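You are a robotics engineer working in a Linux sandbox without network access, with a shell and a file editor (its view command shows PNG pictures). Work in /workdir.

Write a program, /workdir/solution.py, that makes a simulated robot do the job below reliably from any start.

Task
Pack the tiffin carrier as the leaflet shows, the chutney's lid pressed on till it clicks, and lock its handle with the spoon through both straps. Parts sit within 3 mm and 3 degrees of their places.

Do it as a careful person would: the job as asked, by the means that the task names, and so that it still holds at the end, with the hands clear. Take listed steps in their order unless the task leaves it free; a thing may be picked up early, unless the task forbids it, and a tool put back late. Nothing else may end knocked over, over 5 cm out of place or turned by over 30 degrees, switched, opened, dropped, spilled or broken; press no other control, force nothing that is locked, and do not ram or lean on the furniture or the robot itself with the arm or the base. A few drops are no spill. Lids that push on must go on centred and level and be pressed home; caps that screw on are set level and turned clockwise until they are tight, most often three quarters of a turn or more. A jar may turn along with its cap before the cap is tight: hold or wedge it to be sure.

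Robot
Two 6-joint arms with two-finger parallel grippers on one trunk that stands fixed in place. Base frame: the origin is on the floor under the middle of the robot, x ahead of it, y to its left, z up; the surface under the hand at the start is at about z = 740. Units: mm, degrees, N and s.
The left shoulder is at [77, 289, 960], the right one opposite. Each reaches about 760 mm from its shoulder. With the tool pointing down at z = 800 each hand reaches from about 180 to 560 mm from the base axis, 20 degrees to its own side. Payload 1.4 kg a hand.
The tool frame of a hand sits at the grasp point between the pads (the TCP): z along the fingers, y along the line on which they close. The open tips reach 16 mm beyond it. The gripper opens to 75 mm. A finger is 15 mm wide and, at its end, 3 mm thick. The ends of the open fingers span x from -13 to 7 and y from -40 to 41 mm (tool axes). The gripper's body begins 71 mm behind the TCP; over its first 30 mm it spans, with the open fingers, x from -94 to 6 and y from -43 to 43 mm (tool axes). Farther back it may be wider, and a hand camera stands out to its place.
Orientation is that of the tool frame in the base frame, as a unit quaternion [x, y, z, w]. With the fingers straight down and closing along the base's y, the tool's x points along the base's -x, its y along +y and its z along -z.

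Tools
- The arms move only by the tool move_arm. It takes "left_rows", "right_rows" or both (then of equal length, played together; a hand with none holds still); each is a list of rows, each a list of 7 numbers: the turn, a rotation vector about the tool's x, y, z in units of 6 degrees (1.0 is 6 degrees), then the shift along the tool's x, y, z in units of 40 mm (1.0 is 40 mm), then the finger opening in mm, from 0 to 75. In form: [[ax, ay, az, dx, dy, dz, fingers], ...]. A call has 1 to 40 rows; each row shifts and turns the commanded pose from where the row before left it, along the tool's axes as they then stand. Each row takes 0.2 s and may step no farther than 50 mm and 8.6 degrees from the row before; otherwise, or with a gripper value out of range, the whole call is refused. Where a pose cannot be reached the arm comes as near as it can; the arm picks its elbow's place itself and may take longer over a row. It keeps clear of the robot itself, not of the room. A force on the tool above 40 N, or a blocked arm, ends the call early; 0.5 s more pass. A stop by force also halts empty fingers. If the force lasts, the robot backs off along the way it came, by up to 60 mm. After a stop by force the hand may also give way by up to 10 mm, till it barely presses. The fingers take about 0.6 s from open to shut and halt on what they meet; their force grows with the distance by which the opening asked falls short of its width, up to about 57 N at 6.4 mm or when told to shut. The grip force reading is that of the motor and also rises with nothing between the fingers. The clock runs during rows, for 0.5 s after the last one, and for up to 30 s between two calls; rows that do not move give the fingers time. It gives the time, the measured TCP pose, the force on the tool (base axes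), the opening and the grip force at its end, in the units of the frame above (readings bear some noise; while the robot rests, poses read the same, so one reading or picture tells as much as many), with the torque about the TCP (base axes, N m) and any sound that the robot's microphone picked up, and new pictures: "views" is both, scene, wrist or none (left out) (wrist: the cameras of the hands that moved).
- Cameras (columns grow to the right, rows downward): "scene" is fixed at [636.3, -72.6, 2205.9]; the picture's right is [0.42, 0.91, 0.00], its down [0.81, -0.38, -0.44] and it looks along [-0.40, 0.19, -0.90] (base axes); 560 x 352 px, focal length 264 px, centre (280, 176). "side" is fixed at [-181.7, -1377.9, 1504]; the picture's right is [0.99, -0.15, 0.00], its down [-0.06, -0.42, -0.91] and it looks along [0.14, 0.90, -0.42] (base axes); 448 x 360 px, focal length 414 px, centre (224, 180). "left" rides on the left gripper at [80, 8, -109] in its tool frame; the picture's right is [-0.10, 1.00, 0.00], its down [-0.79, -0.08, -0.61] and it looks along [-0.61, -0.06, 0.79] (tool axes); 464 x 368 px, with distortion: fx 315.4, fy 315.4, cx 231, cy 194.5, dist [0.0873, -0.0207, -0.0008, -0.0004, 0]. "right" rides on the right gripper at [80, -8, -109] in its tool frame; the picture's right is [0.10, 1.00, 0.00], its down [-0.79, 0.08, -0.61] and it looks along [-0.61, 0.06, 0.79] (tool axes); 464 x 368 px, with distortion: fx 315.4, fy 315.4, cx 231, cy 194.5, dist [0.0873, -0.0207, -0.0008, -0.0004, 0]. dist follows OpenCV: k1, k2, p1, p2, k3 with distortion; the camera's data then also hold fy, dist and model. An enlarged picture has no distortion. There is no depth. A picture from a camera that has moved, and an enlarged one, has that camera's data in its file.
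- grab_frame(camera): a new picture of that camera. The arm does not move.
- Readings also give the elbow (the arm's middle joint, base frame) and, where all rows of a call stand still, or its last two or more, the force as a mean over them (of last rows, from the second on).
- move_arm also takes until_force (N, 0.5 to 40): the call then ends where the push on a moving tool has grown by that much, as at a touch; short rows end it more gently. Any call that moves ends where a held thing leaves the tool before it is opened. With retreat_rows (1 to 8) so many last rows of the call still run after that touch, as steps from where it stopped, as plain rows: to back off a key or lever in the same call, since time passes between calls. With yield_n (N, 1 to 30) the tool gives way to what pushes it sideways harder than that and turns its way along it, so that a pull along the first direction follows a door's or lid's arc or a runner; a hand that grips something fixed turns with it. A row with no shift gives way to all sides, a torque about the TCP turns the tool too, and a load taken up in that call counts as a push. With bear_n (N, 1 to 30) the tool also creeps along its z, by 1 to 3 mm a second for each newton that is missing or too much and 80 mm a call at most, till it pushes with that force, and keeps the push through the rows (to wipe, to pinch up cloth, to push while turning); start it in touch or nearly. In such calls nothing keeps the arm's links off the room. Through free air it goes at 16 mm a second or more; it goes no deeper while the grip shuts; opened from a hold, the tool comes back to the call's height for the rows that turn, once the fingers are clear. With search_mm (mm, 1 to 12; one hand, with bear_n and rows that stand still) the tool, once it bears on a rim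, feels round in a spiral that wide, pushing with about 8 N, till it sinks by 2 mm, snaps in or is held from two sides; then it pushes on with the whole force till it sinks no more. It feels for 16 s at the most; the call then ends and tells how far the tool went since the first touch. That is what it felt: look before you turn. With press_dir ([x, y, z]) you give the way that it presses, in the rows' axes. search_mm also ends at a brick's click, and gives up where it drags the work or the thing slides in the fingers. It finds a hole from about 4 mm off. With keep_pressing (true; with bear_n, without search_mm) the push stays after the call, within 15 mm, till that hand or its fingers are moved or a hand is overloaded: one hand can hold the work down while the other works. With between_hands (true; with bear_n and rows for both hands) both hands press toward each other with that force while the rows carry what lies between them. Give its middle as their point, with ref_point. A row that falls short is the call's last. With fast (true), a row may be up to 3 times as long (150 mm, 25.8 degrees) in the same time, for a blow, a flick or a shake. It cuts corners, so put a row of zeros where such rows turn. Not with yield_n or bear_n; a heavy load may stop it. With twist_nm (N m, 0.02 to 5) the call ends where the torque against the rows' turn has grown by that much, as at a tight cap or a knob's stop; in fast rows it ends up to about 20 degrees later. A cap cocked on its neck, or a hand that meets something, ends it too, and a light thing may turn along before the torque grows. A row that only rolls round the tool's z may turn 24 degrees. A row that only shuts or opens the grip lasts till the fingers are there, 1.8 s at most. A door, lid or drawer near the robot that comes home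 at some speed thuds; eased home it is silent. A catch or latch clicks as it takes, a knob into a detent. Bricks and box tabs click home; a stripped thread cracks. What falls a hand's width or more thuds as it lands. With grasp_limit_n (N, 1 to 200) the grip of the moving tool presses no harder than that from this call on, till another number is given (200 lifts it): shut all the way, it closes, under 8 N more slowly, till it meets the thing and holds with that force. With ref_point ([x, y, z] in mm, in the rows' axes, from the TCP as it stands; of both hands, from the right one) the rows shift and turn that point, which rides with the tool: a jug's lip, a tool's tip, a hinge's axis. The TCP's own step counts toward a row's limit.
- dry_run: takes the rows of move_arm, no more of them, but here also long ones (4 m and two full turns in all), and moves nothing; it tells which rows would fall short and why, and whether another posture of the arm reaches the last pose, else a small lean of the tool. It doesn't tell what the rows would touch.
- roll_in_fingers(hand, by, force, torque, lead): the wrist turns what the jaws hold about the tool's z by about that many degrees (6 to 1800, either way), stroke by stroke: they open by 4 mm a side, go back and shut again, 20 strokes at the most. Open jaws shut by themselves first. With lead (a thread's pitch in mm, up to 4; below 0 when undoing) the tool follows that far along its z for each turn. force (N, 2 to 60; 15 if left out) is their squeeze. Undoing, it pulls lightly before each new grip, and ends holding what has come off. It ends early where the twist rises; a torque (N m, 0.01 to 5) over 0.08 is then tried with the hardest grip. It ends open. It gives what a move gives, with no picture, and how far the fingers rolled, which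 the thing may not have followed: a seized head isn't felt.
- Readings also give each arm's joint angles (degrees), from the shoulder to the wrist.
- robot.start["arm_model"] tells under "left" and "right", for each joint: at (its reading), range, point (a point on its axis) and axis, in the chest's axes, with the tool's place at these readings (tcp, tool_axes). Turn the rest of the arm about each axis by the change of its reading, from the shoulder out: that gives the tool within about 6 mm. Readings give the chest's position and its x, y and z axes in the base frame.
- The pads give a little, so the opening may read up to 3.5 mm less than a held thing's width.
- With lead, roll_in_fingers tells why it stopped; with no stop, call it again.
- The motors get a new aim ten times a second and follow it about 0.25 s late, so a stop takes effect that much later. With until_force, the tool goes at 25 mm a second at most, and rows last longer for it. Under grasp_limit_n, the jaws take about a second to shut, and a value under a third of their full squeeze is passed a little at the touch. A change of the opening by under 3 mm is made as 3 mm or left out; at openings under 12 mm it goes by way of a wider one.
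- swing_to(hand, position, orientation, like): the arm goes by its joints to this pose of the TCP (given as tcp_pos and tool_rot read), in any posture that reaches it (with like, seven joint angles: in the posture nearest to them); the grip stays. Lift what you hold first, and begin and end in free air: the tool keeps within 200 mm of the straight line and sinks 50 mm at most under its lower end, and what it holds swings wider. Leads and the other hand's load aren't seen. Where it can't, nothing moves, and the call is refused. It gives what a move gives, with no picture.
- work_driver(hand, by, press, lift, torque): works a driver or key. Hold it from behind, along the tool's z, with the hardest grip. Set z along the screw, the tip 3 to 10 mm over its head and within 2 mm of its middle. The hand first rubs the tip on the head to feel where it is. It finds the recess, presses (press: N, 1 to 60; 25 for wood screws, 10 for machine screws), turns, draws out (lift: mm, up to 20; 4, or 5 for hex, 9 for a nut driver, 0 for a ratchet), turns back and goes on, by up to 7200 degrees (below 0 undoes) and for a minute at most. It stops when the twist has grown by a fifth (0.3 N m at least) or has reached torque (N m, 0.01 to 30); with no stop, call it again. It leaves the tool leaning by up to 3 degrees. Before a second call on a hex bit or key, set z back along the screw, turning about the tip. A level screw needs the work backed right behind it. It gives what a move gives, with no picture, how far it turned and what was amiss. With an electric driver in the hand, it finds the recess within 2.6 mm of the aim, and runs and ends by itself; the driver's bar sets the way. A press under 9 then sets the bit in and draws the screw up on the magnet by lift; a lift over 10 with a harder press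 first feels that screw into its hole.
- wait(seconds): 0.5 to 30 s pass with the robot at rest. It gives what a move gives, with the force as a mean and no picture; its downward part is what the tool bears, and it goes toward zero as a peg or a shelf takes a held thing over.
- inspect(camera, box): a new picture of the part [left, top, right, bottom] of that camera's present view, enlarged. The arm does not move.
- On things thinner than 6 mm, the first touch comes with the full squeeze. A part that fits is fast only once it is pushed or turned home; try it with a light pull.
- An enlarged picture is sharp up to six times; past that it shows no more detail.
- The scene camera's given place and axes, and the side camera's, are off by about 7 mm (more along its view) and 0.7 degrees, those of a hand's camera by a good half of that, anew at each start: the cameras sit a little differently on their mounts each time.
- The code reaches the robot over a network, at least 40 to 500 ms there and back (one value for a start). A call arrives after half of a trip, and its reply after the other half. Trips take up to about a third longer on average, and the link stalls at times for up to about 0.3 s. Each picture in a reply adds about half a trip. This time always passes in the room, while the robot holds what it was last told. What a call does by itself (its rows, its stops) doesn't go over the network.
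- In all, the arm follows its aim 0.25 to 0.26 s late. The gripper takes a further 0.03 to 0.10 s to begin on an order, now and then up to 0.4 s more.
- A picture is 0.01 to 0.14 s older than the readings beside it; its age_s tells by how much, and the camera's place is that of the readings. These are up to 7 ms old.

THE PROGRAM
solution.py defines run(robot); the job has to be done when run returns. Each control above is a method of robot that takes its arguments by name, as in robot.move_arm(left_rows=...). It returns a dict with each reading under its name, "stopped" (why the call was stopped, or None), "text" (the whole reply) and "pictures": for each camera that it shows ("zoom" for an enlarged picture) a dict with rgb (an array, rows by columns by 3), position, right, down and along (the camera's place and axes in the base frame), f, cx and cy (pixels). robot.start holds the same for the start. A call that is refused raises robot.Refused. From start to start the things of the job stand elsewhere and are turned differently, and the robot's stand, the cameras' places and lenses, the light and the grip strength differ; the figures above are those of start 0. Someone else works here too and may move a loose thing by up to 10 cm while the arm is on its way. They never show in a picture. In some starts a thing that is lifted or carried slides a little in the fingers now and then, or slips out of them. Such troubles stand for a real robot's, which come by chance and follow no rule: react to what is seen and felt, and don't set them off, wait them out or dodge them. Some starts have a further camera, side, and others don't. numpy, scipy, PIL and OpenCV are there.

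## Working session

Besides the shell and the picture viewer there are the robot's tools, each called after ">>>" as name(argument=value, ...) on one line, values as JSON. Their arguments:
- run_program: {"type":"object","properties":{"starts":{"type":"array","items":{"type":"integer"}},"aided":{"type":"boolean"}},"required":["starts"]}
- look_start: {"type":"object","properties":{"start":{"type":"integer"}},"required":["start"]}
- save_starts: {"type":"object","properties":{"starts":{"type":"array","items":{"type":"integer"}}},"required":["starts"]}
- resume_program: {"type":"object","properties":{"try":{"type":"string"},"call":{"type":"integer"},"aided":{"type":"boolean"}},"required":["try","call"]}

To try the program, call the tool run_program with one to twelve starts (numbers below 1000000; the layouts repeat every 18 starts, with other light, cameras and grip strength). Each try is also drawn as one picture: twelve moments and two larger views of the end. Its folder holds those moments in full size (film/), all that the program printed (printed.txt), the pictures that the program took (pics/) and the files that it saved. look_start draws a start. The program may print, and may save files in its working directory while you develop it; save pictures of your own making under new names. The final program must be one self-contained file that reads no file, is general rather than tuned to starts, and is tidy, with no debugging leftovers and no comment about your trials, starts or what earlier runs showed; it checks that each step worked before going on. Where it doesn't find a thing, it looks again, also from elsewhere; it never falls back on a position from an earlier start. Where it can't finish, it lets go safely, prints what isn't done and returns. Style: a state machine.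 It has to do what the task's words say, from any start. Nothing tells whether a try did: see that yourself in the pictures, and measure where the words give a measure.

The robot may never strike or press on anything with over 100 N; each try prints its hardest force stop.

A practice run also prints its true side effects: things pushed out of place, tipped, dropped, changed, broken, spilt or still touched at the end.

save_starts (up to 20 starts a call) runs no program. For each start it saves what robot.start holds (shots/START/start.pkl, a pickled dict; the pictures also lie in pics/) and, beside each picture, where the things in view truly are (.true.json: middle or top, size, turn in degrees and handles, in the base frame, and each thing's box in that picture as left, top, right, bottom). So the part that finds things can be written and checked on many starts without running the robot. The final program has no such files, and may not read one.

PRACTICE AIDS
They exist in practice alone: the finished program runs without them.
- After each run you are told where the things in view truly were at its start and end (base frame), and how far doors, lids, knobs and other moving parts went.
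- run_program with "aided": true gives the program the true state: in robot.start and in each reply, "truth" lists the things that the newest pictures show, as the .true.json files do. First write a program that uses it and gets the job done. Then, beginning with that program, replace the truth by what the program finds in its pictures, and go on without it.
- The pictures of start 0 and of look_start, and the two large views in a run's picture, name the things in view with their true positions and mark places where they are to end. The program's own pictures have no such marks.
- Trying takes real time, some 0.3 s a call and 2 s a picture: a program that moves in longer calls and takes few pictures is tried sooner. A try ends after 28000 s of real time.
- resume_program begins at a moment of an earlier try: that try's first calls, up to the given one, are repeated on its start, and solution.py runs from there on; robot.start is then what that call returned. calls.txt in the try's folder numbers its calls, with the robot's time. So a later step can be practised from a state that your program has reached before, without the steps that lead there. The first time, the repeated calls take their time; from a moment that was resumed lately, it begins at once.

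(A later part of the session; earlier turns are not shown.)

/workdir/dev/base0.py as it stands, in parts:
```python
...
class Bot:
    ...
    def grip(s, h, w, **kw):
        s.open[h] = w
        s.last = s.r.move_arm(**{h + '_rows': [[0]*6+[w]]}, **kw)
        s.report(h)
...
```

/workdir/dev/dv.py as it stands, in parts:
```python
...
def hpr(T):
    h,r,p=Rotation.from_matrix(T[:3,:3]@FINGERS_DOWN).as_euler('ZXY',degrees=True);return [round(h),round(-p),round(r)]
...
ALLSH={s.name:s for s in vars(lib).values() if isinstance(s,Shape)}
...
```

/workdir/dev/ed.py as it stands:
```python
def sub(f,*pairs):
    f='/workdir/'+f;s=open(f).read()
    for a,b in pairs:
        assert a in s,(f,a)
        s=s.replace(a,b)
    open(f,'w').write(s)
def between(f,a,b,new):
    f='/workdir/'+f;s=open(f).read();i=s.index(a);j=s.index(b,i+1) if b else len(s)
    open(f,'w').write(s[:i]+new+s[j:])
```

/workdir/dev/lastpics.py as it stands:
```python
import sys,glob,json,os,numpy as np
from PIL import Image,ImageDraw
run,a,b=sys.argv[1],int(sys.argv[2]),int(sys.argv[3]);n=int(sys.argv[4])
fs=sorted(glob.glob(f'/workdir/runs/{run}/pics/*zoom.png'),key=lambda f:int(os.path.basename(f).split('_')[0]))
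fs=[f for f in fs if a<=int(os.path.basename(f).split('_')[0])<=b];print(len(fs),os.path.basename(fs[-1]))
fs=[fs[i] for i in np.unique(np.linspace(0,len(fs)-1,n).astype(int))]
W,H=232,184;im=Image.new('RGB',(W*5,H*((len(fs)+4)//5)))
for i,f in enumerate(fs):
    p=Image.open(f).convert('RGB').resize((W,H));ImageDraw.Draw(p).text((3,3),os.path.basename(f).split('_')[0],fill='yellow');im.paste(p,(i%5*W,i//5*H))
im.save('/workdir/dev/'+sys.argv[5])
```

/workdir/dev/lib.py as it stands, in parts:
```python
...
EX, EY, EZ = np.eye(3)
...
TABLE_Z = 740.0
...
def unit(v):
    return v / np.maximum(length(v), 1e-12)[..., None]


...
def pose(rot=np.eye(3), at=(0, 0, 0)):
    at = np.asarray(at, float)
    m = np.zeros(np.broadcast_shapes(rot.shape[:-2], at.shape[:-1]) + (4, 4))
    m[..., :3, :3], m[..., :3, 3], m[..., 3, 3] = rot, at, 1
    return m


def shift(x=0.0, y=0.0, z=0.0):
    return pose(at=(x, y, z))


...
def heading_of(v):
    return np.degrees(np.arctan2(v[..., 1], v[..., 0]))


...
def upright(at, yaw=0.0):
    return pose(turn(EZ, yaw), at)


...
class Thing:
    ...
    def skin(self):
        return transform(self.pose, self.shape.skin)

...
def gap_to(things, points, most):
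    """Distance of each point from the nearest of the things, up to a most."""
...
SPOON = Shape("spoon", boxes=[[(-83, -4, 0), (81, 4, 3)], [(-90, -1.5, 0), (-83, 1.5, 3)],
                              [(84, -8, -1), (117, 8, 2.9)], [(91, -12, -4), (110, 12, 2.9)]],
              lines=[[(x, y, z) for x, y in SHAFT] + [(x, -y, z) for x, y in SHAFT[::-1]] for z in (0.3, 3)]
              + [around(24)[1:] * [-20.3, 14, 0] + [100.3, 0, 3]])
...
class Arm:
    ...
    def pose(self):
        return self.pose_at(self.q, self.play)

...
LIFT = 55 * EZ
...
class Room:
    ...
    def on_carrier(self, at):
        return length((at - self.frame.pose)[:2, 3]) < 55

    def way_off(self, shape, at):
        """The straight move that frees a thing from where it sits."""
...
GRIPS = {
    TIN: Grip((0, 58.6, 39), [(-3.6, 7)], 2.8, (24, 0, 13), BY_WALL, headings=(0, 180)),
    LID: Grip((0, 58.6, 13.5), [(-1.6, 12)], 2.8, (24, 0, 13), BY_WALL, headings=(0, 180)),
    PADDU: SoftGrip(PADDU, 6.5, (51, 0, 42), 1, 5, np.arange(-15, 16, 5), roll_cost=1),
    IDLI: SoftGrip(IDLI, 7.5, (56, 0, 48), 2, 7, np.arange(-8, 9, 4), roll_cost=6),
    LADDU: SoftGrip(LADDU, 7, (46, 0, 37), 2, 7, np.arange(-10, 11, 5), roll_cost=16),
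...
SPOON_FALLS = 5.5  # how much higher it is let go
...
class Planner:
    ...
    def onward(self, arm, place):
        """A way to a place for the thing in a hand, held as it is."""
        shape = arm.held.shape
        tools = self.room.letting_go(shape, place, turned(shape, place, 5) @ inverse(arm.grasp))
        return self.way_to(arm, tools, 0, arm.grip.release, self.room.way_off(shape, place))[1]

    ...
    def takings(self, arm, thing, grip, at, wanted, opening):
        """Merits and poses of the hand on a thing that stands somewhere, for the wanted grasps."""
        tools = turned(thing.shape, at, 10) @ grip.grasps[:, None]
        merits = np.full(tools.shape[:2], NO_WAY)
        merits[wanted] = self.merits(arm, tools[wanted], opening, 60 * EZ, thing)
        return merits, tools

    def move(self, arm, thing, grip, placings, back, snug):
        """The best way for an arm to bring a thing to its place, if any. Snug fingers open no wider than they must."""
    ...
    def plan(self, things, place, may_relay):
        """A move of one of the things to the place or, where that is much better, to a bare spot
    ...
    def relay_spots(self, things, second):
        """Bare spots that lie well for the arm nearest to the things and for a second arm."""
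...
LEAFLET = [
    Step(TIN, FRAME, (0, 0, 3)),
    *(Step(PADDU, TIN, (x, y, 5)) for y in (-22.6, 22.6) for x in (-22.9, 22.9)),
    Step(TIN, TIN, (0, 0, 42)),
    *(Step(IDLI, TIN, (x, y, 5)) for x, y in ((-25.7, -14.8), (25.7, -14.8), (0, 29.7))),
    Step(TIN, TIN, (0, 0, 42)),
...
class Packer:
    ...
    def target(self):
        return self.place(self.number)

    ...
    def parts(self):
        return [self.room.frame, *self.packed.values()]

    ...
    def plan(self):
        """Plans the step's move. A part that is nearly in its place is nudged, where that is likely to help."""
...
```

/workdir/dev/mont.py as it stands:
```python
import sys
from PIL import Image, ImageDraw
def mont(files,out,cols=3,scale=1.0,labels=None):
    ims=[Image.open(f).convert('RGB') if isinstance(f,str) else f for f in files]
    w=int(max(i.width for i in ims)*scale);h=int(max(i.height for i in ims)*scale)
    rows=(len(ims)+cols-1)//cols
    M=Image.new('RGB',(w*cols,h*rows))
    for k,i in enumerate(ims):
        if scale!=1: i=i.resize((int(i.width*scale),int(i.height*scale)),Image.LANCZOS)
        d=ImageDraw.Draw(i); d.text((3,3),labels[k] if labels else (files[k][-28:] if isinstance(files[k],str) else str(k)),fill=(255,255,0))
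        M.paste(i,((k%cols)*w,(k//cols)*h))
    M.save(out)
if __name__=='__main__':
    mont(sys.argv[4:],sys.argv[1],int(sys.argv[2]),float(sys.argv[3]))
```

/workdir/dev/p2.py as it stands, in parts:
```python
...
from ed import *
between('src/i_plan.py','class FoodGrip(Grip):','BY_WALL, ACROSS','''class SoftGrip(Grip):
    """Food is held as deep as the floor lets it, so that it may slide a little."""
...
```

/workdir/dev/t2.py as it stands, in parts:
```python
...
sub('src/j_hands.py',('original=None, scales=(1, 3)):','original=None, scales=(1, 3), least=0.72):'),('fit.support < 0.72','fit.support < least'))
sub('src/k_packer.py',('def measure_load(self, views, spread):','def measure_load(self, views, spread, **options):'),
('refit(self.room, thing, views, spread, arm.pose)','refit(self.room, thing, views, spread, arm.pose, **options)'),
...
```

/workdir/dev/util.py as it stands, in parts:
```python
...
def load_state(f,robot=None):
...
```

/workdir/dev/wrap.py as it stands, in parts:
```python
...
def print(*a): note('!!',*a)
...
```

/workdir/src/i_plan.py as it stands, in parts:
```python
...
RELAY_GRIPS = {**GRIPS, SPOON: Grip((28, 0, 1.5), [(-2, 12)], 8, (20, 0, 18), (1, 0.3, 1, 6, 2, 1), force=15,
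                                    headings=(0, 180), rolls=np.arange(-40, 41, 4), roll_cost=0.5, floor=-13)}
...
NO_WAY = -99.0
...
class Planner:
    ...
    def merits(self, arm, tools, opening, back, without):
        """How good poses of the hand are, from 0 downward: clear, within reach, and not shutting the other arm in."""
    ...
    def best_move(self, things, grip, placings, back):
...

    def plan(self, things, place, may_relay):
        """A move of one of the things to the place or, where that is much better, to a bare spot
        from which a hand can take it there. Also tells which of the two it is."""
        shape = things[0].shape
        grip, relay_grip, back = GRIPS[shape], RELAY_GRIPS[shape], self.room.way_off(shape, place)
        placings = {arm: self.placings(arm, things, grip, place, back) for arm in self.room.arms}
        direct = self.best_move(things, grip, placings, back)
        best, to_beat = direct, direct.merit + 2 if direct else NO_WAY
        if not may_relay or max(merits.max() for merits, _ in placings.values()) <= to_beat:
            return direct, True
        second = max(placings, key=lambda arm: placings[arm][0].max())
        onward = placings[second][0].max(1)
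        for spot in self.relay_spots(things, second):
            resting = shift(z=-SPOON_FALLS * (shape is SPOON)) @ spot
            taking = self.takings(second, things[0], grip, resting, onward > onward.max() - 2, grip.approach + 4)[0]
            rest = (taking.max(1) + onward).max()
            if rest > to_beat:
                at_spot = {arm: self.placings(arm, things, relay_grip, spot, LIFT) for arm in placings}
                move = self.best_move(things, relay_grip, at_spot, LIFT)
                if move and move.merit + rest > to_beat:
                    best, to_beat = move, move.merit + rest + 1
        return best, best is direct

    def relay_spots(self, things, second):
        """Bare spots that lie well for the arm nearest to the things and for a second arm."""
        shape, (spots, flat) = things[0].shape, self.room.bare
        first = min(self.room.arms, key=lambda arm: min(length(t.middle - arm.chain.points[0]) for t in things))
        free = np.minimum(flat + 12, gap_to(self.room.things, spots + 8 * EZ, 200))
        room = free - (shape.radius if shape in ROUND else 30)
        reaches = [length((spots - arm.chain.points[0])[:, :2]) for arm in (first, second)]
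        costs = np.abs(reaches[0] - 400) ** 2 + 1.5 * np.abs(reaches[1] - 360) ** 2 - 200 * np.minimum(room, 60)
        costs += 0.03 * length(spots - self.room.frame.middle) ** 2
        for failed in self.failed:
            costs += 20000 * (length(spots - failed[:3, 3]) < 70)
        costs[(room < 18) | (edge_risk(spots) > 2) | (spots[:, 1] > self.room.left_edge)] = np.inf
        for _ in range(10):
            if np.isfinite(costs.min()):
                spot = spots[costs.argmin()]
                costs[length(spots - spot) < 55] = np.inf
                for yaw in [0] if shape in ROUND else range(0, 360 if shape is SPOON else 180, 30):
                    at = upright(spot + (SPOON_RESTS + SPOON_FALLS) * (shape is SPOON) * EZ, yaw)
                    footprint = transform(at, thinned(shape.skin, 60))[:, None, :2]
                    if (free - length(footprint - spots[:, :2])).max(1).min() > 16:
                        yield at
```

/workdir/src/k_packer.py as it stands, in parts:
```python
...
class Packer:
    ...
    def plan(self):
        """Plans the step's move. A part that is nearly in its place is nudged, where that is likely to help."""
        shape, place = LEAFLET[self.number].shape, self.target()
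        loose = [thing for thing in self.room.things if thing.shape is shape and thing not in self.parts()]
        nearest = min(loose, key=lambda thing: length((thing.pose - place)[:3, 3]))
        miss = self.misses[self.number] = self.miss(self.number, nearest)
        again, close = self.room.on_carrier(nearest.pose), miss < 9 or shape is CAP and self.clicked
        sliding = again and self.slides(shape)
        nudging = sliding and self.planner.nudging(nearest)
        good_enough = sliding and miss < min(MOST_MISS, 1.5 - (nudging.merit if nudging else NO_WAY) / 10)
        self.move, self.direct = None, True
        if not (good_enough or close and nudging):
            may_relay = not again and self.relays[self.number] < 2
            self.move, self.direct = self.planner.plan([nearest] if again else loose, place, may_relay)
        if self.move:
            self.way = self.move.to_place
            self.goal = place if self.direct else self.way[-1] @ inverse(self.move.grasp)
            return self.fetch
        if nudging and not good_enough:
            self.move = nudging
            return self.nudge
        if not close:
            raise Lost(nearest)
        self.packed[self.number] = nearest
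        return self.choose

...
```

View /workdir/dev/m1.png

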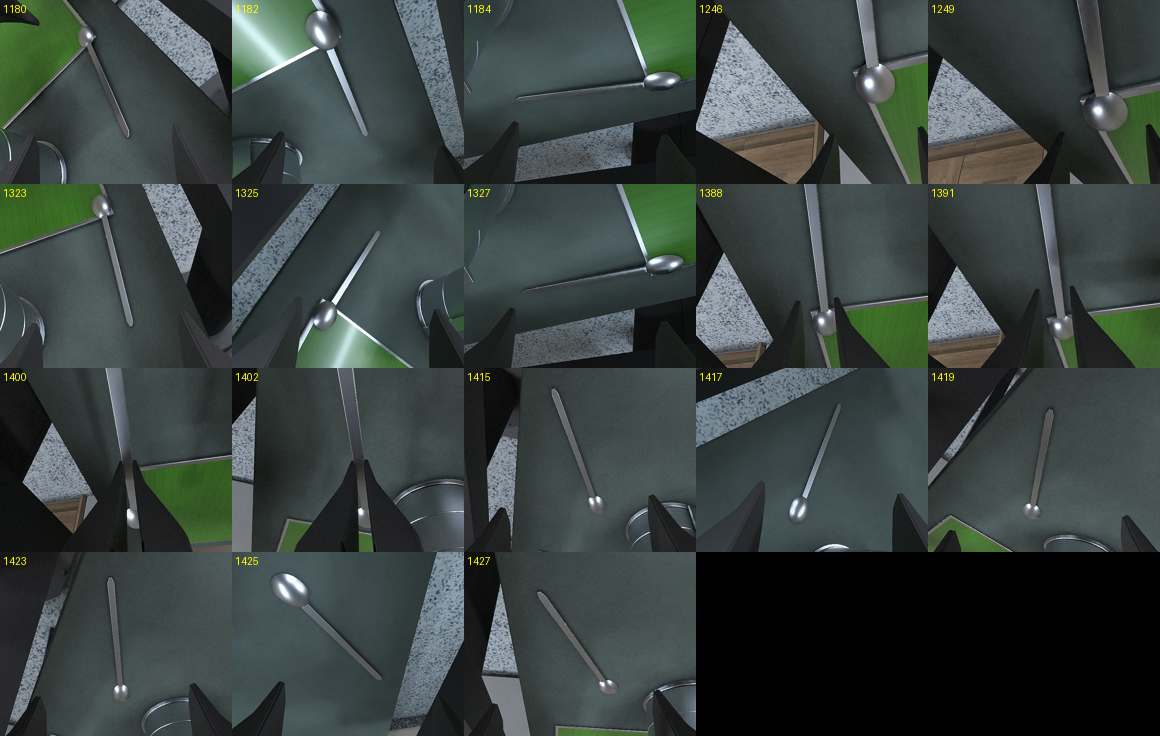

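```bash
cd /workdir && export OMP_NUM_THREADS=1 OPENBLAS_NUM_THREADS=1 && cat > dev/t61.py <<'EOF'
from dv import *
p,_=load_state('/workdir/runs/058_start103/state1167_plan.pkl')
s,=[t for t in p.room.things if t.shape is SPOON];P=p.planner
d=unit(np.array([329-225,128-295,0.]))
place=p.target();grip=GRIPS[SPOON];back=p.room.way_off(SPOON,place)
for name,at in (('tray',upright([248,10,746],-94)),('last',upright(np.array([225,295,742.3])+90*d,heading_of(d))),('gone',upright([568,-90,755],-74))):
    s.pose=at
    placings={a:P.placings(a,[s],grip,place,back) for a in p.arms}
    second=max(placings,key=lambda a:placings[a][0].max());onward=placings[second][0].max(1)
    print(name,second.side,[placings[a][0].max() for a in p.arms])
    for spot in P.relay_spots([s],second):
        resting=shift(z=-SPOON_FALLS)@spot
        taking=P.takings(second,s,grip,resting,onward>onward.max()-2,grip.approach+4)[0]
        rest=(taking.max(1)+onward).max()
        if rest>-99:
            s.pose=resting;m=P.move(second,s,grip,placings[second],back,False);s.pose=at
            print('  ',spot[:2,3],round(heading_of(spot[:3,0])),round(rest,1),m and round(m.merit,1))
EOF
cd dev && python3 t61.py
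```

```text
tray right [np.float64(-0.441350919989279), np.float64(-0.11304971073532728)]
   [290. 140.] -90 -2.1 -2.1
   [270. 200.] -60 -2.2 -2.2
   [330. 180.] -90 -13.3 -5.3
   [310. 240.] -120 -4.9 -4.9
   [ 650. -260.] 150 -2.6 -2.6
   [370. 220.] -120 -2.4 -2.4
last right [np.float64(-0.441350919989279), np.float64(-0.11304971073532728)]
gone right [np.float64(-0.441350919989279), np.float64(-0.11304971073532728)]
   [250. 120.] -90 -2.1 -2.1
   [310. 100.] -120 -4.9 -4.1
   [290. 160.] -90 -2.1 -2.1
   [270. 220.] -90 -2.1 -2.1
   [270. 220.] -60 -2.9 -4.6
   [350. 180.] -120 -2.5 -2.5
   [330. 240.] -120 -2.2 -2.2
   [330. 240.] -90 -4.0 -4.0
```

```bash
cd /workdir && cat src/g_find.py src/e_fit.py; ls runs/059_start114/pics | grep zoom.png | tr '\n' ' '; python3 dev/lastpics.py 059_start114 200 420 20 m1.png
```

```text
# ----------------------------------------------------------------------------------------------
# Finding things: patches of the right colour and size seen from above, then their outlines
# ----------------------------------------------------------------------------------------------

TABLE_TINT = (0, 0, -0.1), (0.09, 0.09, 0.35)
STEEL = (0.16, 0.05, 0.7), (0.09, 0.09, 0.45)
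# For each shape: its tint with that tint's spread, and the height on it at which it shows.
COLOURS = {
    FRAME: (*STEEL, 3), TIN: (*STEEL, 47), LID: (*STEEL, 17), SPOON: (*STEEL, 2),
    HANDLE: ((0.12, 0.07, -0.55), (0.1, 0.1, 0.25), 38), REST: ((0.5, -0.3, -0.3), (0.15, 0.25, 0.45), 3),
    PADDU: ((0.64, -0.52, -0.4), (0.15, 0.22, 0.4), 13), IDLI: ((0.18, 0.04, 0.73), (0.08, 0.08, 0.28), 10),
    LADDU: ((0.41, -1.25, 0.33), (0.15, 0.55, 0.35), 15), CUP: ((-0.12, -0.88, 0.29), (0.08, 0.25, 0.3), 25),
    CAP: ((-0.65, -0.43, 0.46), (0.24, 0.14, 0.3), 11)}
CONTENTS = (CUP, CAP, PADDU, IDLI, LADDU)
ROUND = (TIN, LID, *CONTENTS)
WHOLE_TABLE = np.array([[150, -580], [880, 720]])
CELL = 3.0


def table_colour(views):
    spots = grid(np.arange(250, 650, 10), np.arange(-300, 500, 10), [TABLE_Z])
    pixels = [view.project(spots) for view in views]
    return np.median(np.vstack([sample(view.smooth, p[view.shows(p)]) for view, p in zip(views, pixels)]), axis=0)


def likeness(colour, views, spots):
    """How well what is seen at some spots agrees with a colour, from 0 to 1."""
    tint, spread = colour[:2]
    total, count = np.zeros(len(spots)), np.full(len(spots), 1e-3)
    for view in views:
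        forward, _, steepness = unit(view.pose[:3, 3] - spots).T
        past_stand = (spots[:, 0] - STAND_X) * steepness + (STAND_Z - spots[:, 2]) * forward > 0
        index = np.flatnonzero((steepness > 0.5) & past_stand)
        pixels = view.project(spots[index])
        seen = view.shows(pixels)
        index, weight = index[seen], steepness[index[seen]] ** 4
        total[index] += weight * np.exp(-0.5 * np.sum(((view.tints(pixels[seen]) - tint) / spread) ** 2, 1))
        count[index] += weight
    return total / count


def patches(shape, views, area, z):
    """Poses at which a shape would cover a patch of its colour, with their scores."""
    xs, ys = (np.arange(low, high, CELL) for low, high in np.clip(area, *WHOLE_TABLE).T)
    height = COLOURS[shape][2]
    field = likeness(COLOURS[shape], views, grid(xs, ys, [z + height])).reshape(len(xs), -1).astype(np.float32)
    steps = CELL * np.arange(-int(shape.radius / CELL) - 4, int(shape.radius / CELL) + 5)
    cells, disc = grid(steps, steps, [height]), shape in ROUND or shape is FRAME
    yaws, scores = [0] if disc else np.arange(0, 360 if shape is SPOON else 180, 3), []
    for yaw in yaws:
        gaps = length(cells[:, :2]) - shape.radius if disc else shape.distance(cells @ turn(EZ, yaw))
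        inside, beside = gaps < 0.5, (gaps > 2) & (gaps < 10)
        kernel = (inside / inside.sum() - beside / beside.sum()).reshape(len(steps), -1)
        scores.append(cv2.filter2D(field, -1, kernel, borderType=cv2.BORDER_CONSTANT))
    best, turns = np.max(scores, 0), np.argmax(scores, 0)
    peaks = 10 + np.argwhere(((best == ndimage.maximum_filter(best, 13)) & (best > 0.12))[10:-10, 10:-10])
    return [(best[i, j], upright([xs[i], ys[j], z], yaws[turns[i, j]])) for i, j in peaks]


def best_views(views, thing, count):
    points = transform(thing.pose, thing.shape.skin[::5])
    worth = [view.shows(view.project(points)).mean() ** 2 * unit(view.pose[:3, 3] - thing.middle)[2]
             / length(view.pose[:3, 3] - thing.middle) for view in views]
    return [views[i] for i in np.argsort(worth)[::-1][:count]]


def likely_poses(shape, views, others, area=WHOLE_TABLE, levels=()):
    """The patches on the table, or at some levels, that none of the other things accounts for; the best first."""
    levels = levels or [TABLE_Z + 2] + [TABLE_Z + 15] * (shape is SPOON)
    free = [(score, guess) for z in levels for score, guess in patches(shape, views, area, z)
            if not any(overlap(Thing(shape, guess), thing) for thing in others)]
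    return sorted(free, key=lambda patch: -patch[0])


def find(shape, views, others, guesses, count=1, near=None, lost=False):
    """From scored guesses, up to so many things of a shape that are none of the others, and not far from a place.
    A lost one may lie askew."""
    rated = []
    for score, guess in guesses[:count + 6]:
        chosen = best_views(views, Thing(shape, guess), 6)
        tilt = 0.8 * (shape is SPOON)
        spread = np.array([3, 3, 2.5, tilt, tilt, 0 if shape in ROUND else 2])
        if shape is FRAME:
            guess = with_straps(Fit(FRAME_FOOT, guess, chosen, spread).pose, chosen)
        fit = Fit(shape, guess, chosen, spread, others)
        if lost and fit.support < 0.9:
            askew = Fit(shape, guess, chosen, spread + np.array([0, 0, 0, 300, 300, 0]) / shape.radius, others)
            fit = askew if askew.support > max(0.8, fit.support + 0.07) else fit
        far = 0 if near is None else np.clip((length(fit.pose[:3, 3] - near) - 480) / 150, 0, 0.4)
        merit = fit.support + score - far
        if fit.support > 0.75 and fit.seen > 0.4 and merit > (1.05 if lost else 1.17):
            rated.append((merit + fit.support, Thing(shape, fit.pose)))
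    things = []
    for _, thing in sorted(rated, key=lambda item: -item[0]):
        if not any(overlap(thing, other) for other in things + others):
            things.append(thing)
    return things[:count]


def overlap(thing, other):
    """Whether a thing cannot be where it seems to be, for another one is there."""
    shapes = {thing.shape, other.shape}
    if shapes <= {*CONTENTS}:
        return length(thing.middle - other.middle) < 18 / len(shapes)
    if shapes & {*CONTENTS} and shapes & {FRAME, TIN, LID} or shapes in ({TIN, FRAME}, {SPOON, REST}, {SPOON, HANDLE}):
        return False
    return min(other.distance(thing.pose[:3, 3]), thing.distance(other.pose[:3, 3])) < 8


def with_straps(foot, views):
    """The pose of the frame, given that of its round foot: turned so that its straps lie on edges."""
    def on_edges(at):
        return EdgeProfiles(STRAP_EDGES, at, views, np.zeros(6), at, (), 0).nearest(np.zeros(7), 2.5)[1].sum()

    return max((foot @ upright([0, 0, 0], yaw) for yaw in range(0, 180, 2)), key=on_edges)


def find_carrier(rim_height, views, others, area):
    """The pose of the frame, from the ring of edges that the uppermost rim on it makes."""
    xs, ys = (np.arange(low, high, 1.5) for low, high in np.transpose(area))
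    spots, field = grid(xs, ys, [TABLE_Z + rim_height]), 0
    for view in views:
        slope = np.sqrt(sum(np.sum(d**2, -1) for d in np.gradient(view.smooth, axis=(0, 1)))) / view.grain
        field += sample(np.float32(slope**2 / (slope**2 + 9)), view.project(spots)) * view.shows(view.project(spots))
    ring = np.float32(np.abs(1.5 * np.hypot(*np.ogrid[-45:46, -45:46]) - 59) < 2)
    scores = cv2.filter2D(np.float32(field).reshape(len(xs), -1), -1, ring - ring.mean(),
                          borderType=cv2.BORDER_CONSTANT)
    peaks = np.flatnonzero(scores == ndimage.maximum_filter(scores, 13))
    for x, y, _ in spots[peaks[np.argsort(-scores.flat[peaks])[:8]]]:
        stack = Thing(Shape("stack", rings=[(0, 58, 0, rim_height)]), shift(x, y, TABLE_Z))
        if not any(overlap(stack, other) for other in others):
            fit = Fit(FRAME, with_straps(stack.pose, views), views, [2, 2, 1, 0, 0, 2], [stack, *others])
            if fit.support > 0.75 and fit.seen > 0.3:
                return fit.pose
    return None


def levelling(things):
    """The small correction of the calibrated frame that puts the things' feet on the table."""
    feet = np.array([thing.pose[:3, 3] for thing in things if not thing.shape.soft and thing.shape is not SPOON])
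    middle = feet.mean(0)
    spots = feet[:, :2] - middle[:2]
    slope = np.linalg.solve(spots.T @ spots + 60**2 * np.eye(2), spots.T @ feet[:, 2])
    return pose(from_rotvec(np.degrees([-slope[1], slope[0], 0])), [*middle[:2], TABLE_Z]) @ shift(*-middle)


def find_leaflet(points, rng):
    """The leaflet's stand, from the features that lie in a plane leaning away from the robot."""
    points = points[np.all((points > [500, -600, TABLE_Z + 5]) & (points < [1200, 600, 1100]), axis=1)]
    a, b, c = points[rng.integers(0, len(points), (3, 300))]
    normals = unit(np.cross(b - a, c - a))
    inside = np.abs(np.einsum("nij,nj->ni", points - a[:, None], normals)) < 3
    sheet = points[inside[np.argmax(inside.sum(1) * (np.abs(normals[:, 0]) > 0.3))]]
    normal = np.linalg.svd(sheet - sheet.mean(0), full_matrices=False)[2][2]
    normal = normal * np.sign(normal[2])
    across = unit(np.cross(EZ, normal))
    at = pose(np.c_[across, np.cross(normal, across), normal], sheet.mean(0))
    low, high = np.percentile(transform(inverse(at), sheet), [0.5, 99.5], axis=0)
    return Thing(Shape("leaflet", boxes=[[low - [35, 80, 60], high + [35, 35, 0]]]), at)


def bare_spots(views, things):
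    """Spots where nothing but known things stands, with the radius that is flat there."""
    xs, ys = (np.arange(low, high, 5) for low, high in WHOLE_TABLE.T)
    spots = grid(xs, ys, [TABLE_Z])
    steel = [thing for thing in things if thing.shape in (TIN, LID, HANDLE, CUP, CAP)]
    bare = (likeness(TABLE_TINT, views, spots) > 0.4) | (gap_to(steel, spots, 20) < 15)
    bare = ndimage.median_filter(bare.reshape(len(xs), -1), 3)
    radii = 5 * ndimage.distance_transform_edt(np.pad(bare, 1))[1:-1, 1:-1]
    table = np.c_[spots, radii.ravel()].reshape(len(xs), -1, 4)[::4, ::4].reshape(-1, 4)
    spots = np.vstack([table] + [[*thing.pose[:3, 3], 32] for thing in things if thing.shape.soft])
    return spots[:, :3], spots[:, 3]


def past_hand(view, margin):
    """Mask of the pixels that the camera's own hand does not cover."""
    mask = np.ones(view.rgb.shape[:2], np.uint8)
    solids = [finger[i:i + 2] for finger in finger_corners(view.width) for i in range(len(FINGER) - 1)]
    for corners in solids + [grid([-94, 9], [-64, 64], [-63, -90])]:
        pixels = view.project(transform(view.hand, corners.reshape(-1, 3)))
        cv2.fillConvexPoly(mask, cv2.convexHull(np.int32(pixels)), 0)
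    return cv2.erode(mask, np.ones((2 * margin + 1,) * 2, np.uint8)) > 0


# ----------------------------------------------------------------------------------------------
# Fitting outlines to pictures
# ----------------------------------------------------------------------------------------------

class EdgeProfiles:
    """Edge strength across each visible point of a thing's outline, in some views.

    The unknowns are the thing's shift and turn in some axes and its size, in units of their spread."""

    def __init__(self, shape, at, views, spread, axes, others, reach):
        rows, self.outline = [], []
        for view in views:
            eye = view.pose[:3, 3]
            points, tangents = shape.outline(transform(inverse(at), eye))
            points, tangents = transform(at, points), tangents @ at[:3, :3].T
            pixels = view.project(points)
            seen = view.shows(pixels, 4)
            seen[seen] = in_sight([Thing(shape, at), *others, *view.screening], points[seen], eye)
            self.outline.append(len(points))
            points, tangents, pixels = points[seen], tangents[seen], pixels[seen]
            ways = unit(view.project(points + 0.1 * tangents) - pixels)
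            normals = ways[:, ::-1] * [1, -1]
            by_shift = np.stack([np.sum((view.project(points + 0.1 * e) - pixels) * normals, 1) * 10
                                 for e in np.eye(3)], 1)
            by_turn = np.radians(np.cross(points - axes[:3, 3], by_shift))
            motion = np.c_[by_shift @ axes[:3, :3], by_turn @ axes[:3, :3]] * spread
            growth = np.sum((points - transform(at, shape.middle)) * by_shift, 1) * (0.005 if shape.soft else 0.001)
            rows.append((view, pixels, ways, normals, np.c_[motion, growth]))
        self.motion = np.vstack([row[-1] for row in rows])
        self.half = int(np.clip(reach * length(self.motion).max(initial=0), 0, 110)) + 8
        across, beside = np.arange(-self.half - 1, self.half + 2), np.arange(-3, 4, 1.5)
        strengths = []
        for view, pixels, ways, normals, _ in rows:
            spots = pixels[:, None] + normals[:, None] * across[:, None]
            colours = np.mean([sample(view.smooth, spots + s * ways[:, None]) for s in beside], axis=0)
            usable = view.shows(spots)
            strengths.append(length(colours[:, 2:] - colours[:, :-2]) * usable[:, 1:-1] / view.grain)
        slope = np.vstack(strengths)
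        before, after = np.roll(slope, 1, 1), np.roll(slope, -1, 1)
        self.peaks = np.where((slope > before) & (slope >= after), slope**2 / (slope**2 + 25), 0)
        self.peaks *= (slope > 2.2) * (0.6 + 0.4 * slope / (slope + 15))
        bend = np.minimum(before + after - 2 * slope, -1e-6)
        self.offsets = across[1:-1] + np.clip((before - after) / (2 * bend), -0.5, 0.5)

    def search(self, rng):
        """The unknowns that bring most points near edges, by narrowing down random guesses."""
        guesses, blur = rng.uniform(-2, 2, (2500, 7)), np.inf
        starts = np.arange(len(self.peaks)) * self.peaks.shape[1] + self.half
        for _ in range(9):
            moves = guesses @ self.motion.T
            blur = np.clip(0.16 * np.median(moves.std(0)), 0.8, blur)
            field = ndimage.gaussian_filter1d(ndimage.maximum_filter1d(self.peaks, 2 * int(blur) + 1), blur)
            scores = field.ravel()[starts + np.clip(np.rint(moves), -self.half, self.half).astype(int)].mean(1)
            best = guesses[np.argsort(-scores * (1 - 0.004 * np.sum(guesses**2, 1)))[:40]]
            parents, first, second = best[rng.integers(0, 40, (3, 700))]
            guesses = np.r_[best, parents + 0.45 * (first - second)]
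        return best[0]

    def nearest(self, values, tolerance):
        """For each point its miss of the best edge close by, and that edge's worth."""
        misses = self.offsets - (self.motion @ values)[:, None]
        worth = self.peaks * np.exp(-0.5 * (misses / tolerance) ** 2)
        index = np.arange(len(worth)), worth.argmax(1)
        return misses[index], worth[index]

    def refine(self, values, prior, tolerances):
        for tolerance in tolerances:
            misses, worth = self.nearest(values, tolerance)
            weighted = self.motion.T * worth * min(1, 60 / len(worth))
            self.normal = weighted @ self.motion + np.eye(7)
            values = values + np.linalg.solve(self.normal, weighted @ misses + prior - values)
        return values


class Fit:
    """A shape's pose in some views, sought within twice the spread (mm and degrees) of a guess.

    support is the share of its visible outline that lies on edges, and doubt is the pose's spread."""

    def __init__(self, shape, guess, views, spread, others=(), axes=None):
        spread = np.maximum(spread, 1e-3)
        axes = pose(at=transform(guess, shape.middle)) if axes is None else axes
        self.pose, self.support, self.doubt, self.seen = guess, 0.0, spread, 0.0
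        total, rng = np.zeros(7), np.random.default_rng(0)
        for reach in (3, 0, 0):
            edges = EdgeProfiles(shape, self.pose, views, spread, axes, others, reach)
            self.seen = len(edges.peaks) / np.mean(edges.outline)
            if len(edges.peaks) < 12:
                self.support = 0.0
                return
            values = edges.refine(edges.search(rng) if reach else np.zeros(7), -total, (2, 2, 1.5, 1.5, 1.2, 1.2))
            total[:6] += values[:6]
            twist = values[:6] * spread
            self.pose = axes @ nudged(np.eye(4), twist) @ inverse(axes) @ self.pose
            axes = axes @ shift(*twist[:3])
            self.support = np.mean(edges.nearest(values, 1.2)[1] > 0.12)
            self.doubt = spread * np.sqrt(np.diag(np.linalg.inv(edges.normal)))[:6]


130_zoom.png 132_zoom.png 141_zoom.png 145_zoom.png 148_zoom.png 150_zoom.png 153_zoom.png 194_zoom.png 197_zoom.png 202_zoom.png 205_zoom.png 213_zoom.png 215_zoom.png 218_zoom.png 231_zoom.png 243_zoom.png 245_zoom.png 252_zoom.png 254_zoom.png 265_zoom.png 276_zoom.png 278_zoom.png 280_zoom.png 282_zoom.png 284_zoom.png 287_zoom.png 293_zoom.png 297_zoom.png 308_zoom.png 310_zoom.png 313_zoom.png 374_zoom.png 376_zoom.png 378_zoom.png 381_zoom.png 383_zoom.png 385_zoom.png 445_zoom.png 447_zoom.png 449_zoom.png 453_zoom.png 455_zoom.png 458_zoom.png 460_zoom.png 462_zoom.png 464_zoom.png 524_zoom.png 526_zoom.png 528_zoom.png 533_zoom.png 535_zoom.png 537_zoom.png 539_zoom.png 541_zoom.png 544_zoom.png 604_zoom.png 606_zoom.png 608_zoom.png 610_zoom.png 612_zoom.png 615_zoom.png 617_zoom.png 619_zoom.png 621_zoom.png 679_zoom.png 681_zoom.png 683_zoom.png 685_zoom.png 687_zoom.png 689_zoom.png 747_zoom.png 749_zoom.png 752_zoom.png 754_zoom.png 756_zoom.png 758_zoom.png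 760_zoom.png 762_zoom.png 764_zoom.png 766_zoom.png 768_zoom.png 770_zoom.png 829_zoom.png 831_zoom.png 834_zoom.png 836_zoom.png 838_zoom.png 840_zoom.png 28 385_zoom.png
```

View /workdir/dev/m1.png

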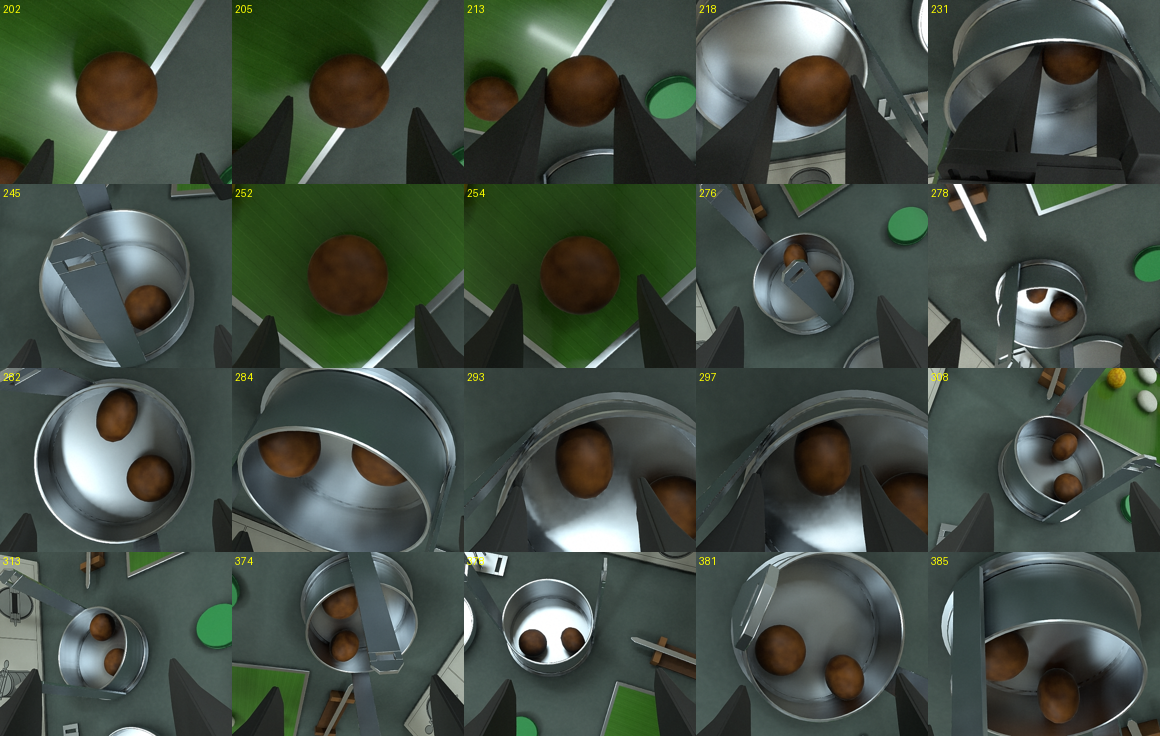

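```bash
cd /workdir && export OMP_NUM_THREADS=1 OPENBLAS_NUM_THREADS=1 && cat > dev/t62.py <<'EOF'
from dv import *
import sys
name=sys.argv[1];runs=sys.argv[2].split(',');N=int(sys.argv[3]);shape=ALLSH[name]
tot=Counter()
for r in runs:
    fs=sorted(glob.glob(f'/workdir/runs/058_start{r}/state*plan.pkl'))
    for f in fs[::-1]:
        p,_=load_state(f)
        if LEAFLET[p.number].shape is shape and not p.placings[p.number]: break
    room=p.room;s=[t for t in room.things if t.shape is shape and t not in p.parts()][0]
    rng=np.random.default_rng(int(r));n=0;out=[]
    while n<N:
        s.pose=upright([rng.uniform(230,560),rng.uniform(-260,330),TABLE_Z+2.5*(shape is SPOON)],rng.uniform(-180,180))
        if gap_to([t for t in room.things if t is not s],s.skin,50).min()<6 or s.skin[:,0].min()<190 or room.on_carrier(s.pose) or s.skin[:,1].max()>room.left_edge: continue
        n+=1;t=time.time();m,d=p.planner.plan([s],p.target(),True)
        k='none' if not m else 'direct' if d else 'relay';tot[k]+=1;tot['t']+=time.time()-t
        if not m: out.append([*np.round(s.pose[:2,3]).astype(int).tolist(),round(heading_of(s.pose[:3,0]))])
    print(r,np.round(room.frame.pose[:2,3]),round(room.left_edge),out,flush=True)
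print(name,tot)
EOF
cd dev && (timeout 550 python3 t62.py spoon 101,102,103,104,105,106 15 > o1.txt 2>&1 & timeout 550 python3 t62.py spoon 107,108,109,110,111,112 15 > o2.txt 2>&1; wait; cat o1.txt o2.txt)
```

```text
101 [500.  10.] 413 []
102 [488.   5.] 472 []
103 [445. 109.] 510 [[534, 123, -109]]
104 [413.  14.] 489 [[551, 35, -112]]
105 [384. 152.] 648 [[441, 325, -145], [522, 59, 40], [430, 213, -43], [346, -131, 81], [354, -38, 50], [426, 247, 128], [455, 72, 16]]
106 [490.  10.] 433 []
spoon Counter({'t': 107.08168339729309, 'relay': 46, 'direct': 35, 'none': 9})
107 [421.  86.] 516 [[396, -116, -9]]
108 [392.  44.] 483 []
109 [399.  58.] 480 []
110 [418. -38.] 399 []
111 [479. -60.] 370 []
112 [460.  65.] 465 []
spoon Counter({'t': 105.75671768188477, 'relay': 64, 'direct': 25, 'none': 1})
```

```bash
cd /workdir && export OMP_NUM_THREADS=1 OPENBLAS_NUM_THREADS=1 && cat dev/ed.py && python3 - <<'EOF'
import sys; sys.path.insert(0,'dev')
from ed import *
sub('src/i_plan.py',
("""        free = np.minimum(flat + 12, gap_to(self.room.things, spots + 8 * EZ, 200))
""","""        others = [thing for thing in self.room.things if [thing] != things]
        free = np.minimum(flat + 12, gap_to(others, spots + 8 * EZ, 200))
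"""))
EOF
python3 dev/build.py - && cd dev && (timeout 550 python3 t62.py spoon 103,104,107 15 > o1.txt 2>&1 & timeout 550 python3 t62.py spoon 105 15 > o2.txt 2>&1; wait; cat o1.txt o2.txt)
```

```text
def sub(f,*pairs):
    f='/workdir/'+f;s=open(f).read()
    for a,b in pairs:
        assert a in s,(f,a)
        s=s.replace(a,b)
    open(f,'w').write(s)
def between(f,a,b,new):
    f='/workdir/'+f;s=open(f).read();i=s.index(a);j=s.index(b,i+1) if b else len(s)
    open(f,'w').write(s[:i]+new+s[j:])
103 [445. 109.] 510 [[534, 123, -109]]
104 [413.  14.] 489 [[551, 35, -112]]
107 [421.  86.] 516 [[396, -116, -9]]
spoon Counter({'t': 71.88894128799438, 'relay': 29, 'direct': 13, 'none': 3})
105 [384. 152.] 648 [[441, 325, -145], [522, 59, 40], [430, 213, -43], [346, -131, 81], [354, -38, 50], [426, 247, 128], [455, 72, 16]]
spoon Counter({'direct': 8, 'none': 7, 't': 5.107987880706787})
```

```bash
cd /workdir/dev && export OMP_NUM_THREADS=1 OPENBLAS_NUM_THREADS=1 && python3 t61.py | sed -n '8,18p'; cat > t63.py <<'EOF'
from dv import *
f=sorted(glob.glob(f'/workdir/runs/058_start105/state*plan.pkl'))[-1]
p,_=load_state(f)
s,=[t for t in p.room.things if t.shape is SPOON];P=p.planner
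print(s.pose[:3,3],heading_of(s.pose[:3,0]),heading_of(p.room.frame.pose[:3,0]))
place=p.target();grip=GRIPS[SPOON];back=p.room.way_off(SPOON,place)
for name,at in (('a',upright([354,-38,742.5],50)),):
  s.pose=at
  placings={a:P.placings(a,[s],grip,place,back) for a in p.arms}
  for second in p.arms:
    onward=placings[second][0].max(1)
    print(name,second.side,onward.max(),[hpr(g) for g in grip.grasps[onward>onward.max()-2]][::4])
    for spot in P.relay_spots([s],second):
        resting=shift(z=-SPOON_FALLS)@spot
        taking=P.takings(second,s,grip,resting,onward>-99,grip.approach+4)[0]
        rest=(taking.max(1)+onward).max()
        print(spot[:2,3],round(heading_of(spot[:3,0])),round(rest,1),end='; ')
    print()
EOF
python3 t63.py
```

```text
   [ 650. -260.] 150 -2.6 -2.6
   [330. 240.] -120 -2.2 -2.2
   [330. 240.] -90 -4.0 -4.0
last right [np.float64(-0.441350919989279), np.float64(-0.11304971073532728)]
   [310. 100.] -120 -4.9 -4.1
   [270. 140.] -90 -2.1 -2.1
   [330. 160.] -120 -2.1 -2.1
   [330. 160.] -90 -12.6 -12.6
   [290. 200.] -90 -2.1 -2.1
   [370. 200.] -120 -11.7 -5.7
   [330. 240.] -120 -2.2 -2.2
[490.5  -51.57 743.92] -74.15969963473162 -103.47187510363612
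a left -0.1597229701141631 [[0, 10, 4], [0, 20, -4], [0, 25, -4]]
[270. 160.] 60 -99.2; [270. 160.] -120 -99.2; [350. 260.] 30 -2.8; [350. 260.] -150 -99.2; [510. 140.] 60 -99.2; [510. 140.] 90 -2.8; [510. 140.] 120 -99.2; [510. 140.] -60 -99.2; [430. 260.] 0 -2.8; [430. 260.] 120 -3.3; [430. 260.] 150 -99.2; [430. 260.] 180 -99.2; [430. 260.] -60 -99.2; [430. 260.] -30 -2.8; [390. 300.] 0 -2.8; [390. 300.] 30 -2.8; [390. 300.] 120 -2.8; [390. 300.] 150 -99.2; [390. 300.] 180 -99.2; [390. 300.] -150 -99.2; [390. 300.] -30 -2.8; [490. 200.] 90 -2.8; [490. 200.] 120 -99.2; [490. 200.] 150 -99.2; [490. 200.] -90 -9.6; [490. 200.] -60 -3.1; [330. 320.] 0 -2.8; [330. 320.] 30 -2.8; [330. 320.] 90 -2.8; [330. 320.] 150 -99.2; [330. 320.] 180 -99.2; [330. 320.] -30 -6.0; [270. 300.] -30 -99.2; 
a right -0.10308333207134285 [[180, 5, -4], [180, 10, -4], [180, 15, -4], [180, 20, -4], [180, 25, -4], [180, 30, -4], [180, 35, -4], [180, 40, -4], [180, 45, -4]]
[270. 160.] 60 -99.1; [270. 160.] -120 -99.1; [ 590. -180.] 0 -99.1; [ 590. -180.] 180 -1.7; [ 590. -180.] -150 -1.7; [ 630. -220.] 0 -99.1; [ 610. -120.] -60 -99.1; [ 650. -160.] 0 -99.1; [ 650. -160.] -30 -99.1; [530. 120.] 60 -99.1; [530. 120.] 120 -99.1; [530. 120.] -60 -99.1; 
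```

```bash
cd /workdir && export OMP_NUM_THREADS=1 OPENBLAS_NUM_THREADS=1 && python3 - <<'EOF'
import sys; sys.path.insert(0,'dev')
from ed import *
between('src/i_plan.py','    def plan(self, things, place, may_relay):','    def relay_spots','''    def plan(self, things, place, relays):
        """A move of one of the things to the place or, where that is much better, to a bare spot
        from which a hand can take it there. Also tells which of the two it is."""
        grip, back = GRIPS[things[0].shape], self.room.way_off(things[0].shape, place)
        placings = {arm: self.placings(arm, things, grip, place, back) for arm in self.room.arms}
        direct = self.best_move(things, grip, placings, back)
        to_beat, most_relays, arms = (direct.merit + 2, 2, 1) if direct else (NO_WAY, 5, 2)
        for second in sorted(placings, key=lambda arm: -placings[arm][0].max())[:arms]:
            onward = placings[second][0].max(1)
            relay = relays < most_relays and onward.max() > to_beat and self.relay(things, second, onward, to_beat)
            if relay:
                return relay, False
        return direct, True

    def relay(self, things, second, onward, to_beat):
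        """The best move, if any, to a bare spot from which a second arm goes on with grasps of some merits."""
        shape, best = things[0].shape, None
        grip, relay_grip = GRIPS[shape], RELAY_GRIPS[shape]
        for spot in self.relay_spots(things, second):
            resting = shift(z=-SPOON_FALLS * (shape is SPOON)) @ spot
            taking = self.takings(second, things[0], grip, resting, onward > onward.max() - 2, grip.approach + 4)[0]
            rest = (taking.max(1) + onward).max()
            if rest > to_beat:
                at_spot = {arm: self.placings(arm, things, relay_grip, spot, LIFT) for arm in self.room.arms}
                move = self.best_move(things, relay_grip, at_spot, LIFT)
                if move and move.merit + rest > to_beat:
                    best, to_beat = move, move.merit + rest + 1
        return best

''')
sub('src/k_packer.py',("""            may_relay = not again and self.relays[self.number] < 2
            self.move, self.direct = self.planner.plan([nearest] if again else loose, place, may_relay)
""","""            things, relays = ([nearest], np.inf) if again else (loose, self.relays[self.number])
            self.move, self.direct = self.planner.plan(things, place, relays)
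"""))
sub('dev/t62.py',("p.target(),True)","p.target(),0)"))
EOF
python3 dev/build.py - && cd dev && (timeout 550 python3 t62.py spoon 103,104,107 15 > o1.txt 2>&1 & timeout 550 python3 t62.py spoon 105 15 > o2.txt 2>&1; wait; cat o1.txt o2.txt); python3 -c "
from dv import *
print(list(ALLSH))"
```

```text
103 [445. 109.] 510 [[534, 123, -109]]
104 [413.  14.] 489 [[551, 35, -112]]
107 [421.  86.] 516 [[396, -116, -9]]
spoon Counter({'t': 76.92768430709839, 'relay': 29, 'direct': 13, 'none': 3})
105 [384. 152.] 648 [[430, 213, -43], [455, 72, 16]]
spoon Counter({'t': 37.81323981285095, 'direct': 8, 'relay': 5, 'none': 2})
['frame', "frame's foot", 'straps', 'tin', 'lid', 'chutney cup', 'chutney lid', 'paddu', 'idli', 'laddu', 'handle', 'spoon', 'spoon rest', 'palm and camera', 'unsurveyed space', 'things beside the job', 'hand']
```

```bash
cd /workdir/dev && export OMP_NUM_THREADS=1 OPENBLAS_NUM_THREADS=1 && ( (for n in tin handle "chutney cup" idli; do timeout 550 python3 t62.py "$n" 101,103,105,107,110,111 14; done) > o1.txt 2>&1 & (for n in paddu lid "chutney lid" laddu; do timeout 550 python3 t62.py "$n" 102,104,105,108,109,112 14; done) > o2.txt 2>&1; wait; cat o1.txt o2.txt | grep -v '\[\]$')
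```

```text
tin Counter({'direct': 84, 't': 35.55477499961853})
handle Counter({'direct': 84, 't': 26.161110162734985})
chutney cup Counter({'direct': 80, 't': 42.69630670547485, 'relay': 4})
idli Counter({'t': 96.40620708465576, 'direct': 78, 'relay': 6})
paddu Counter({'t': 149.8171455860138, 'direct': 78, 'relay': 6})
lid Counter({'direct': 84, 't': 44.05502772331238})
chutney lid Counter({'direct': 84, 't': 46.94609355926514})
laddu Counter({'t': 157.42784237861633, 'direct': 76, 'relay': 8})
```

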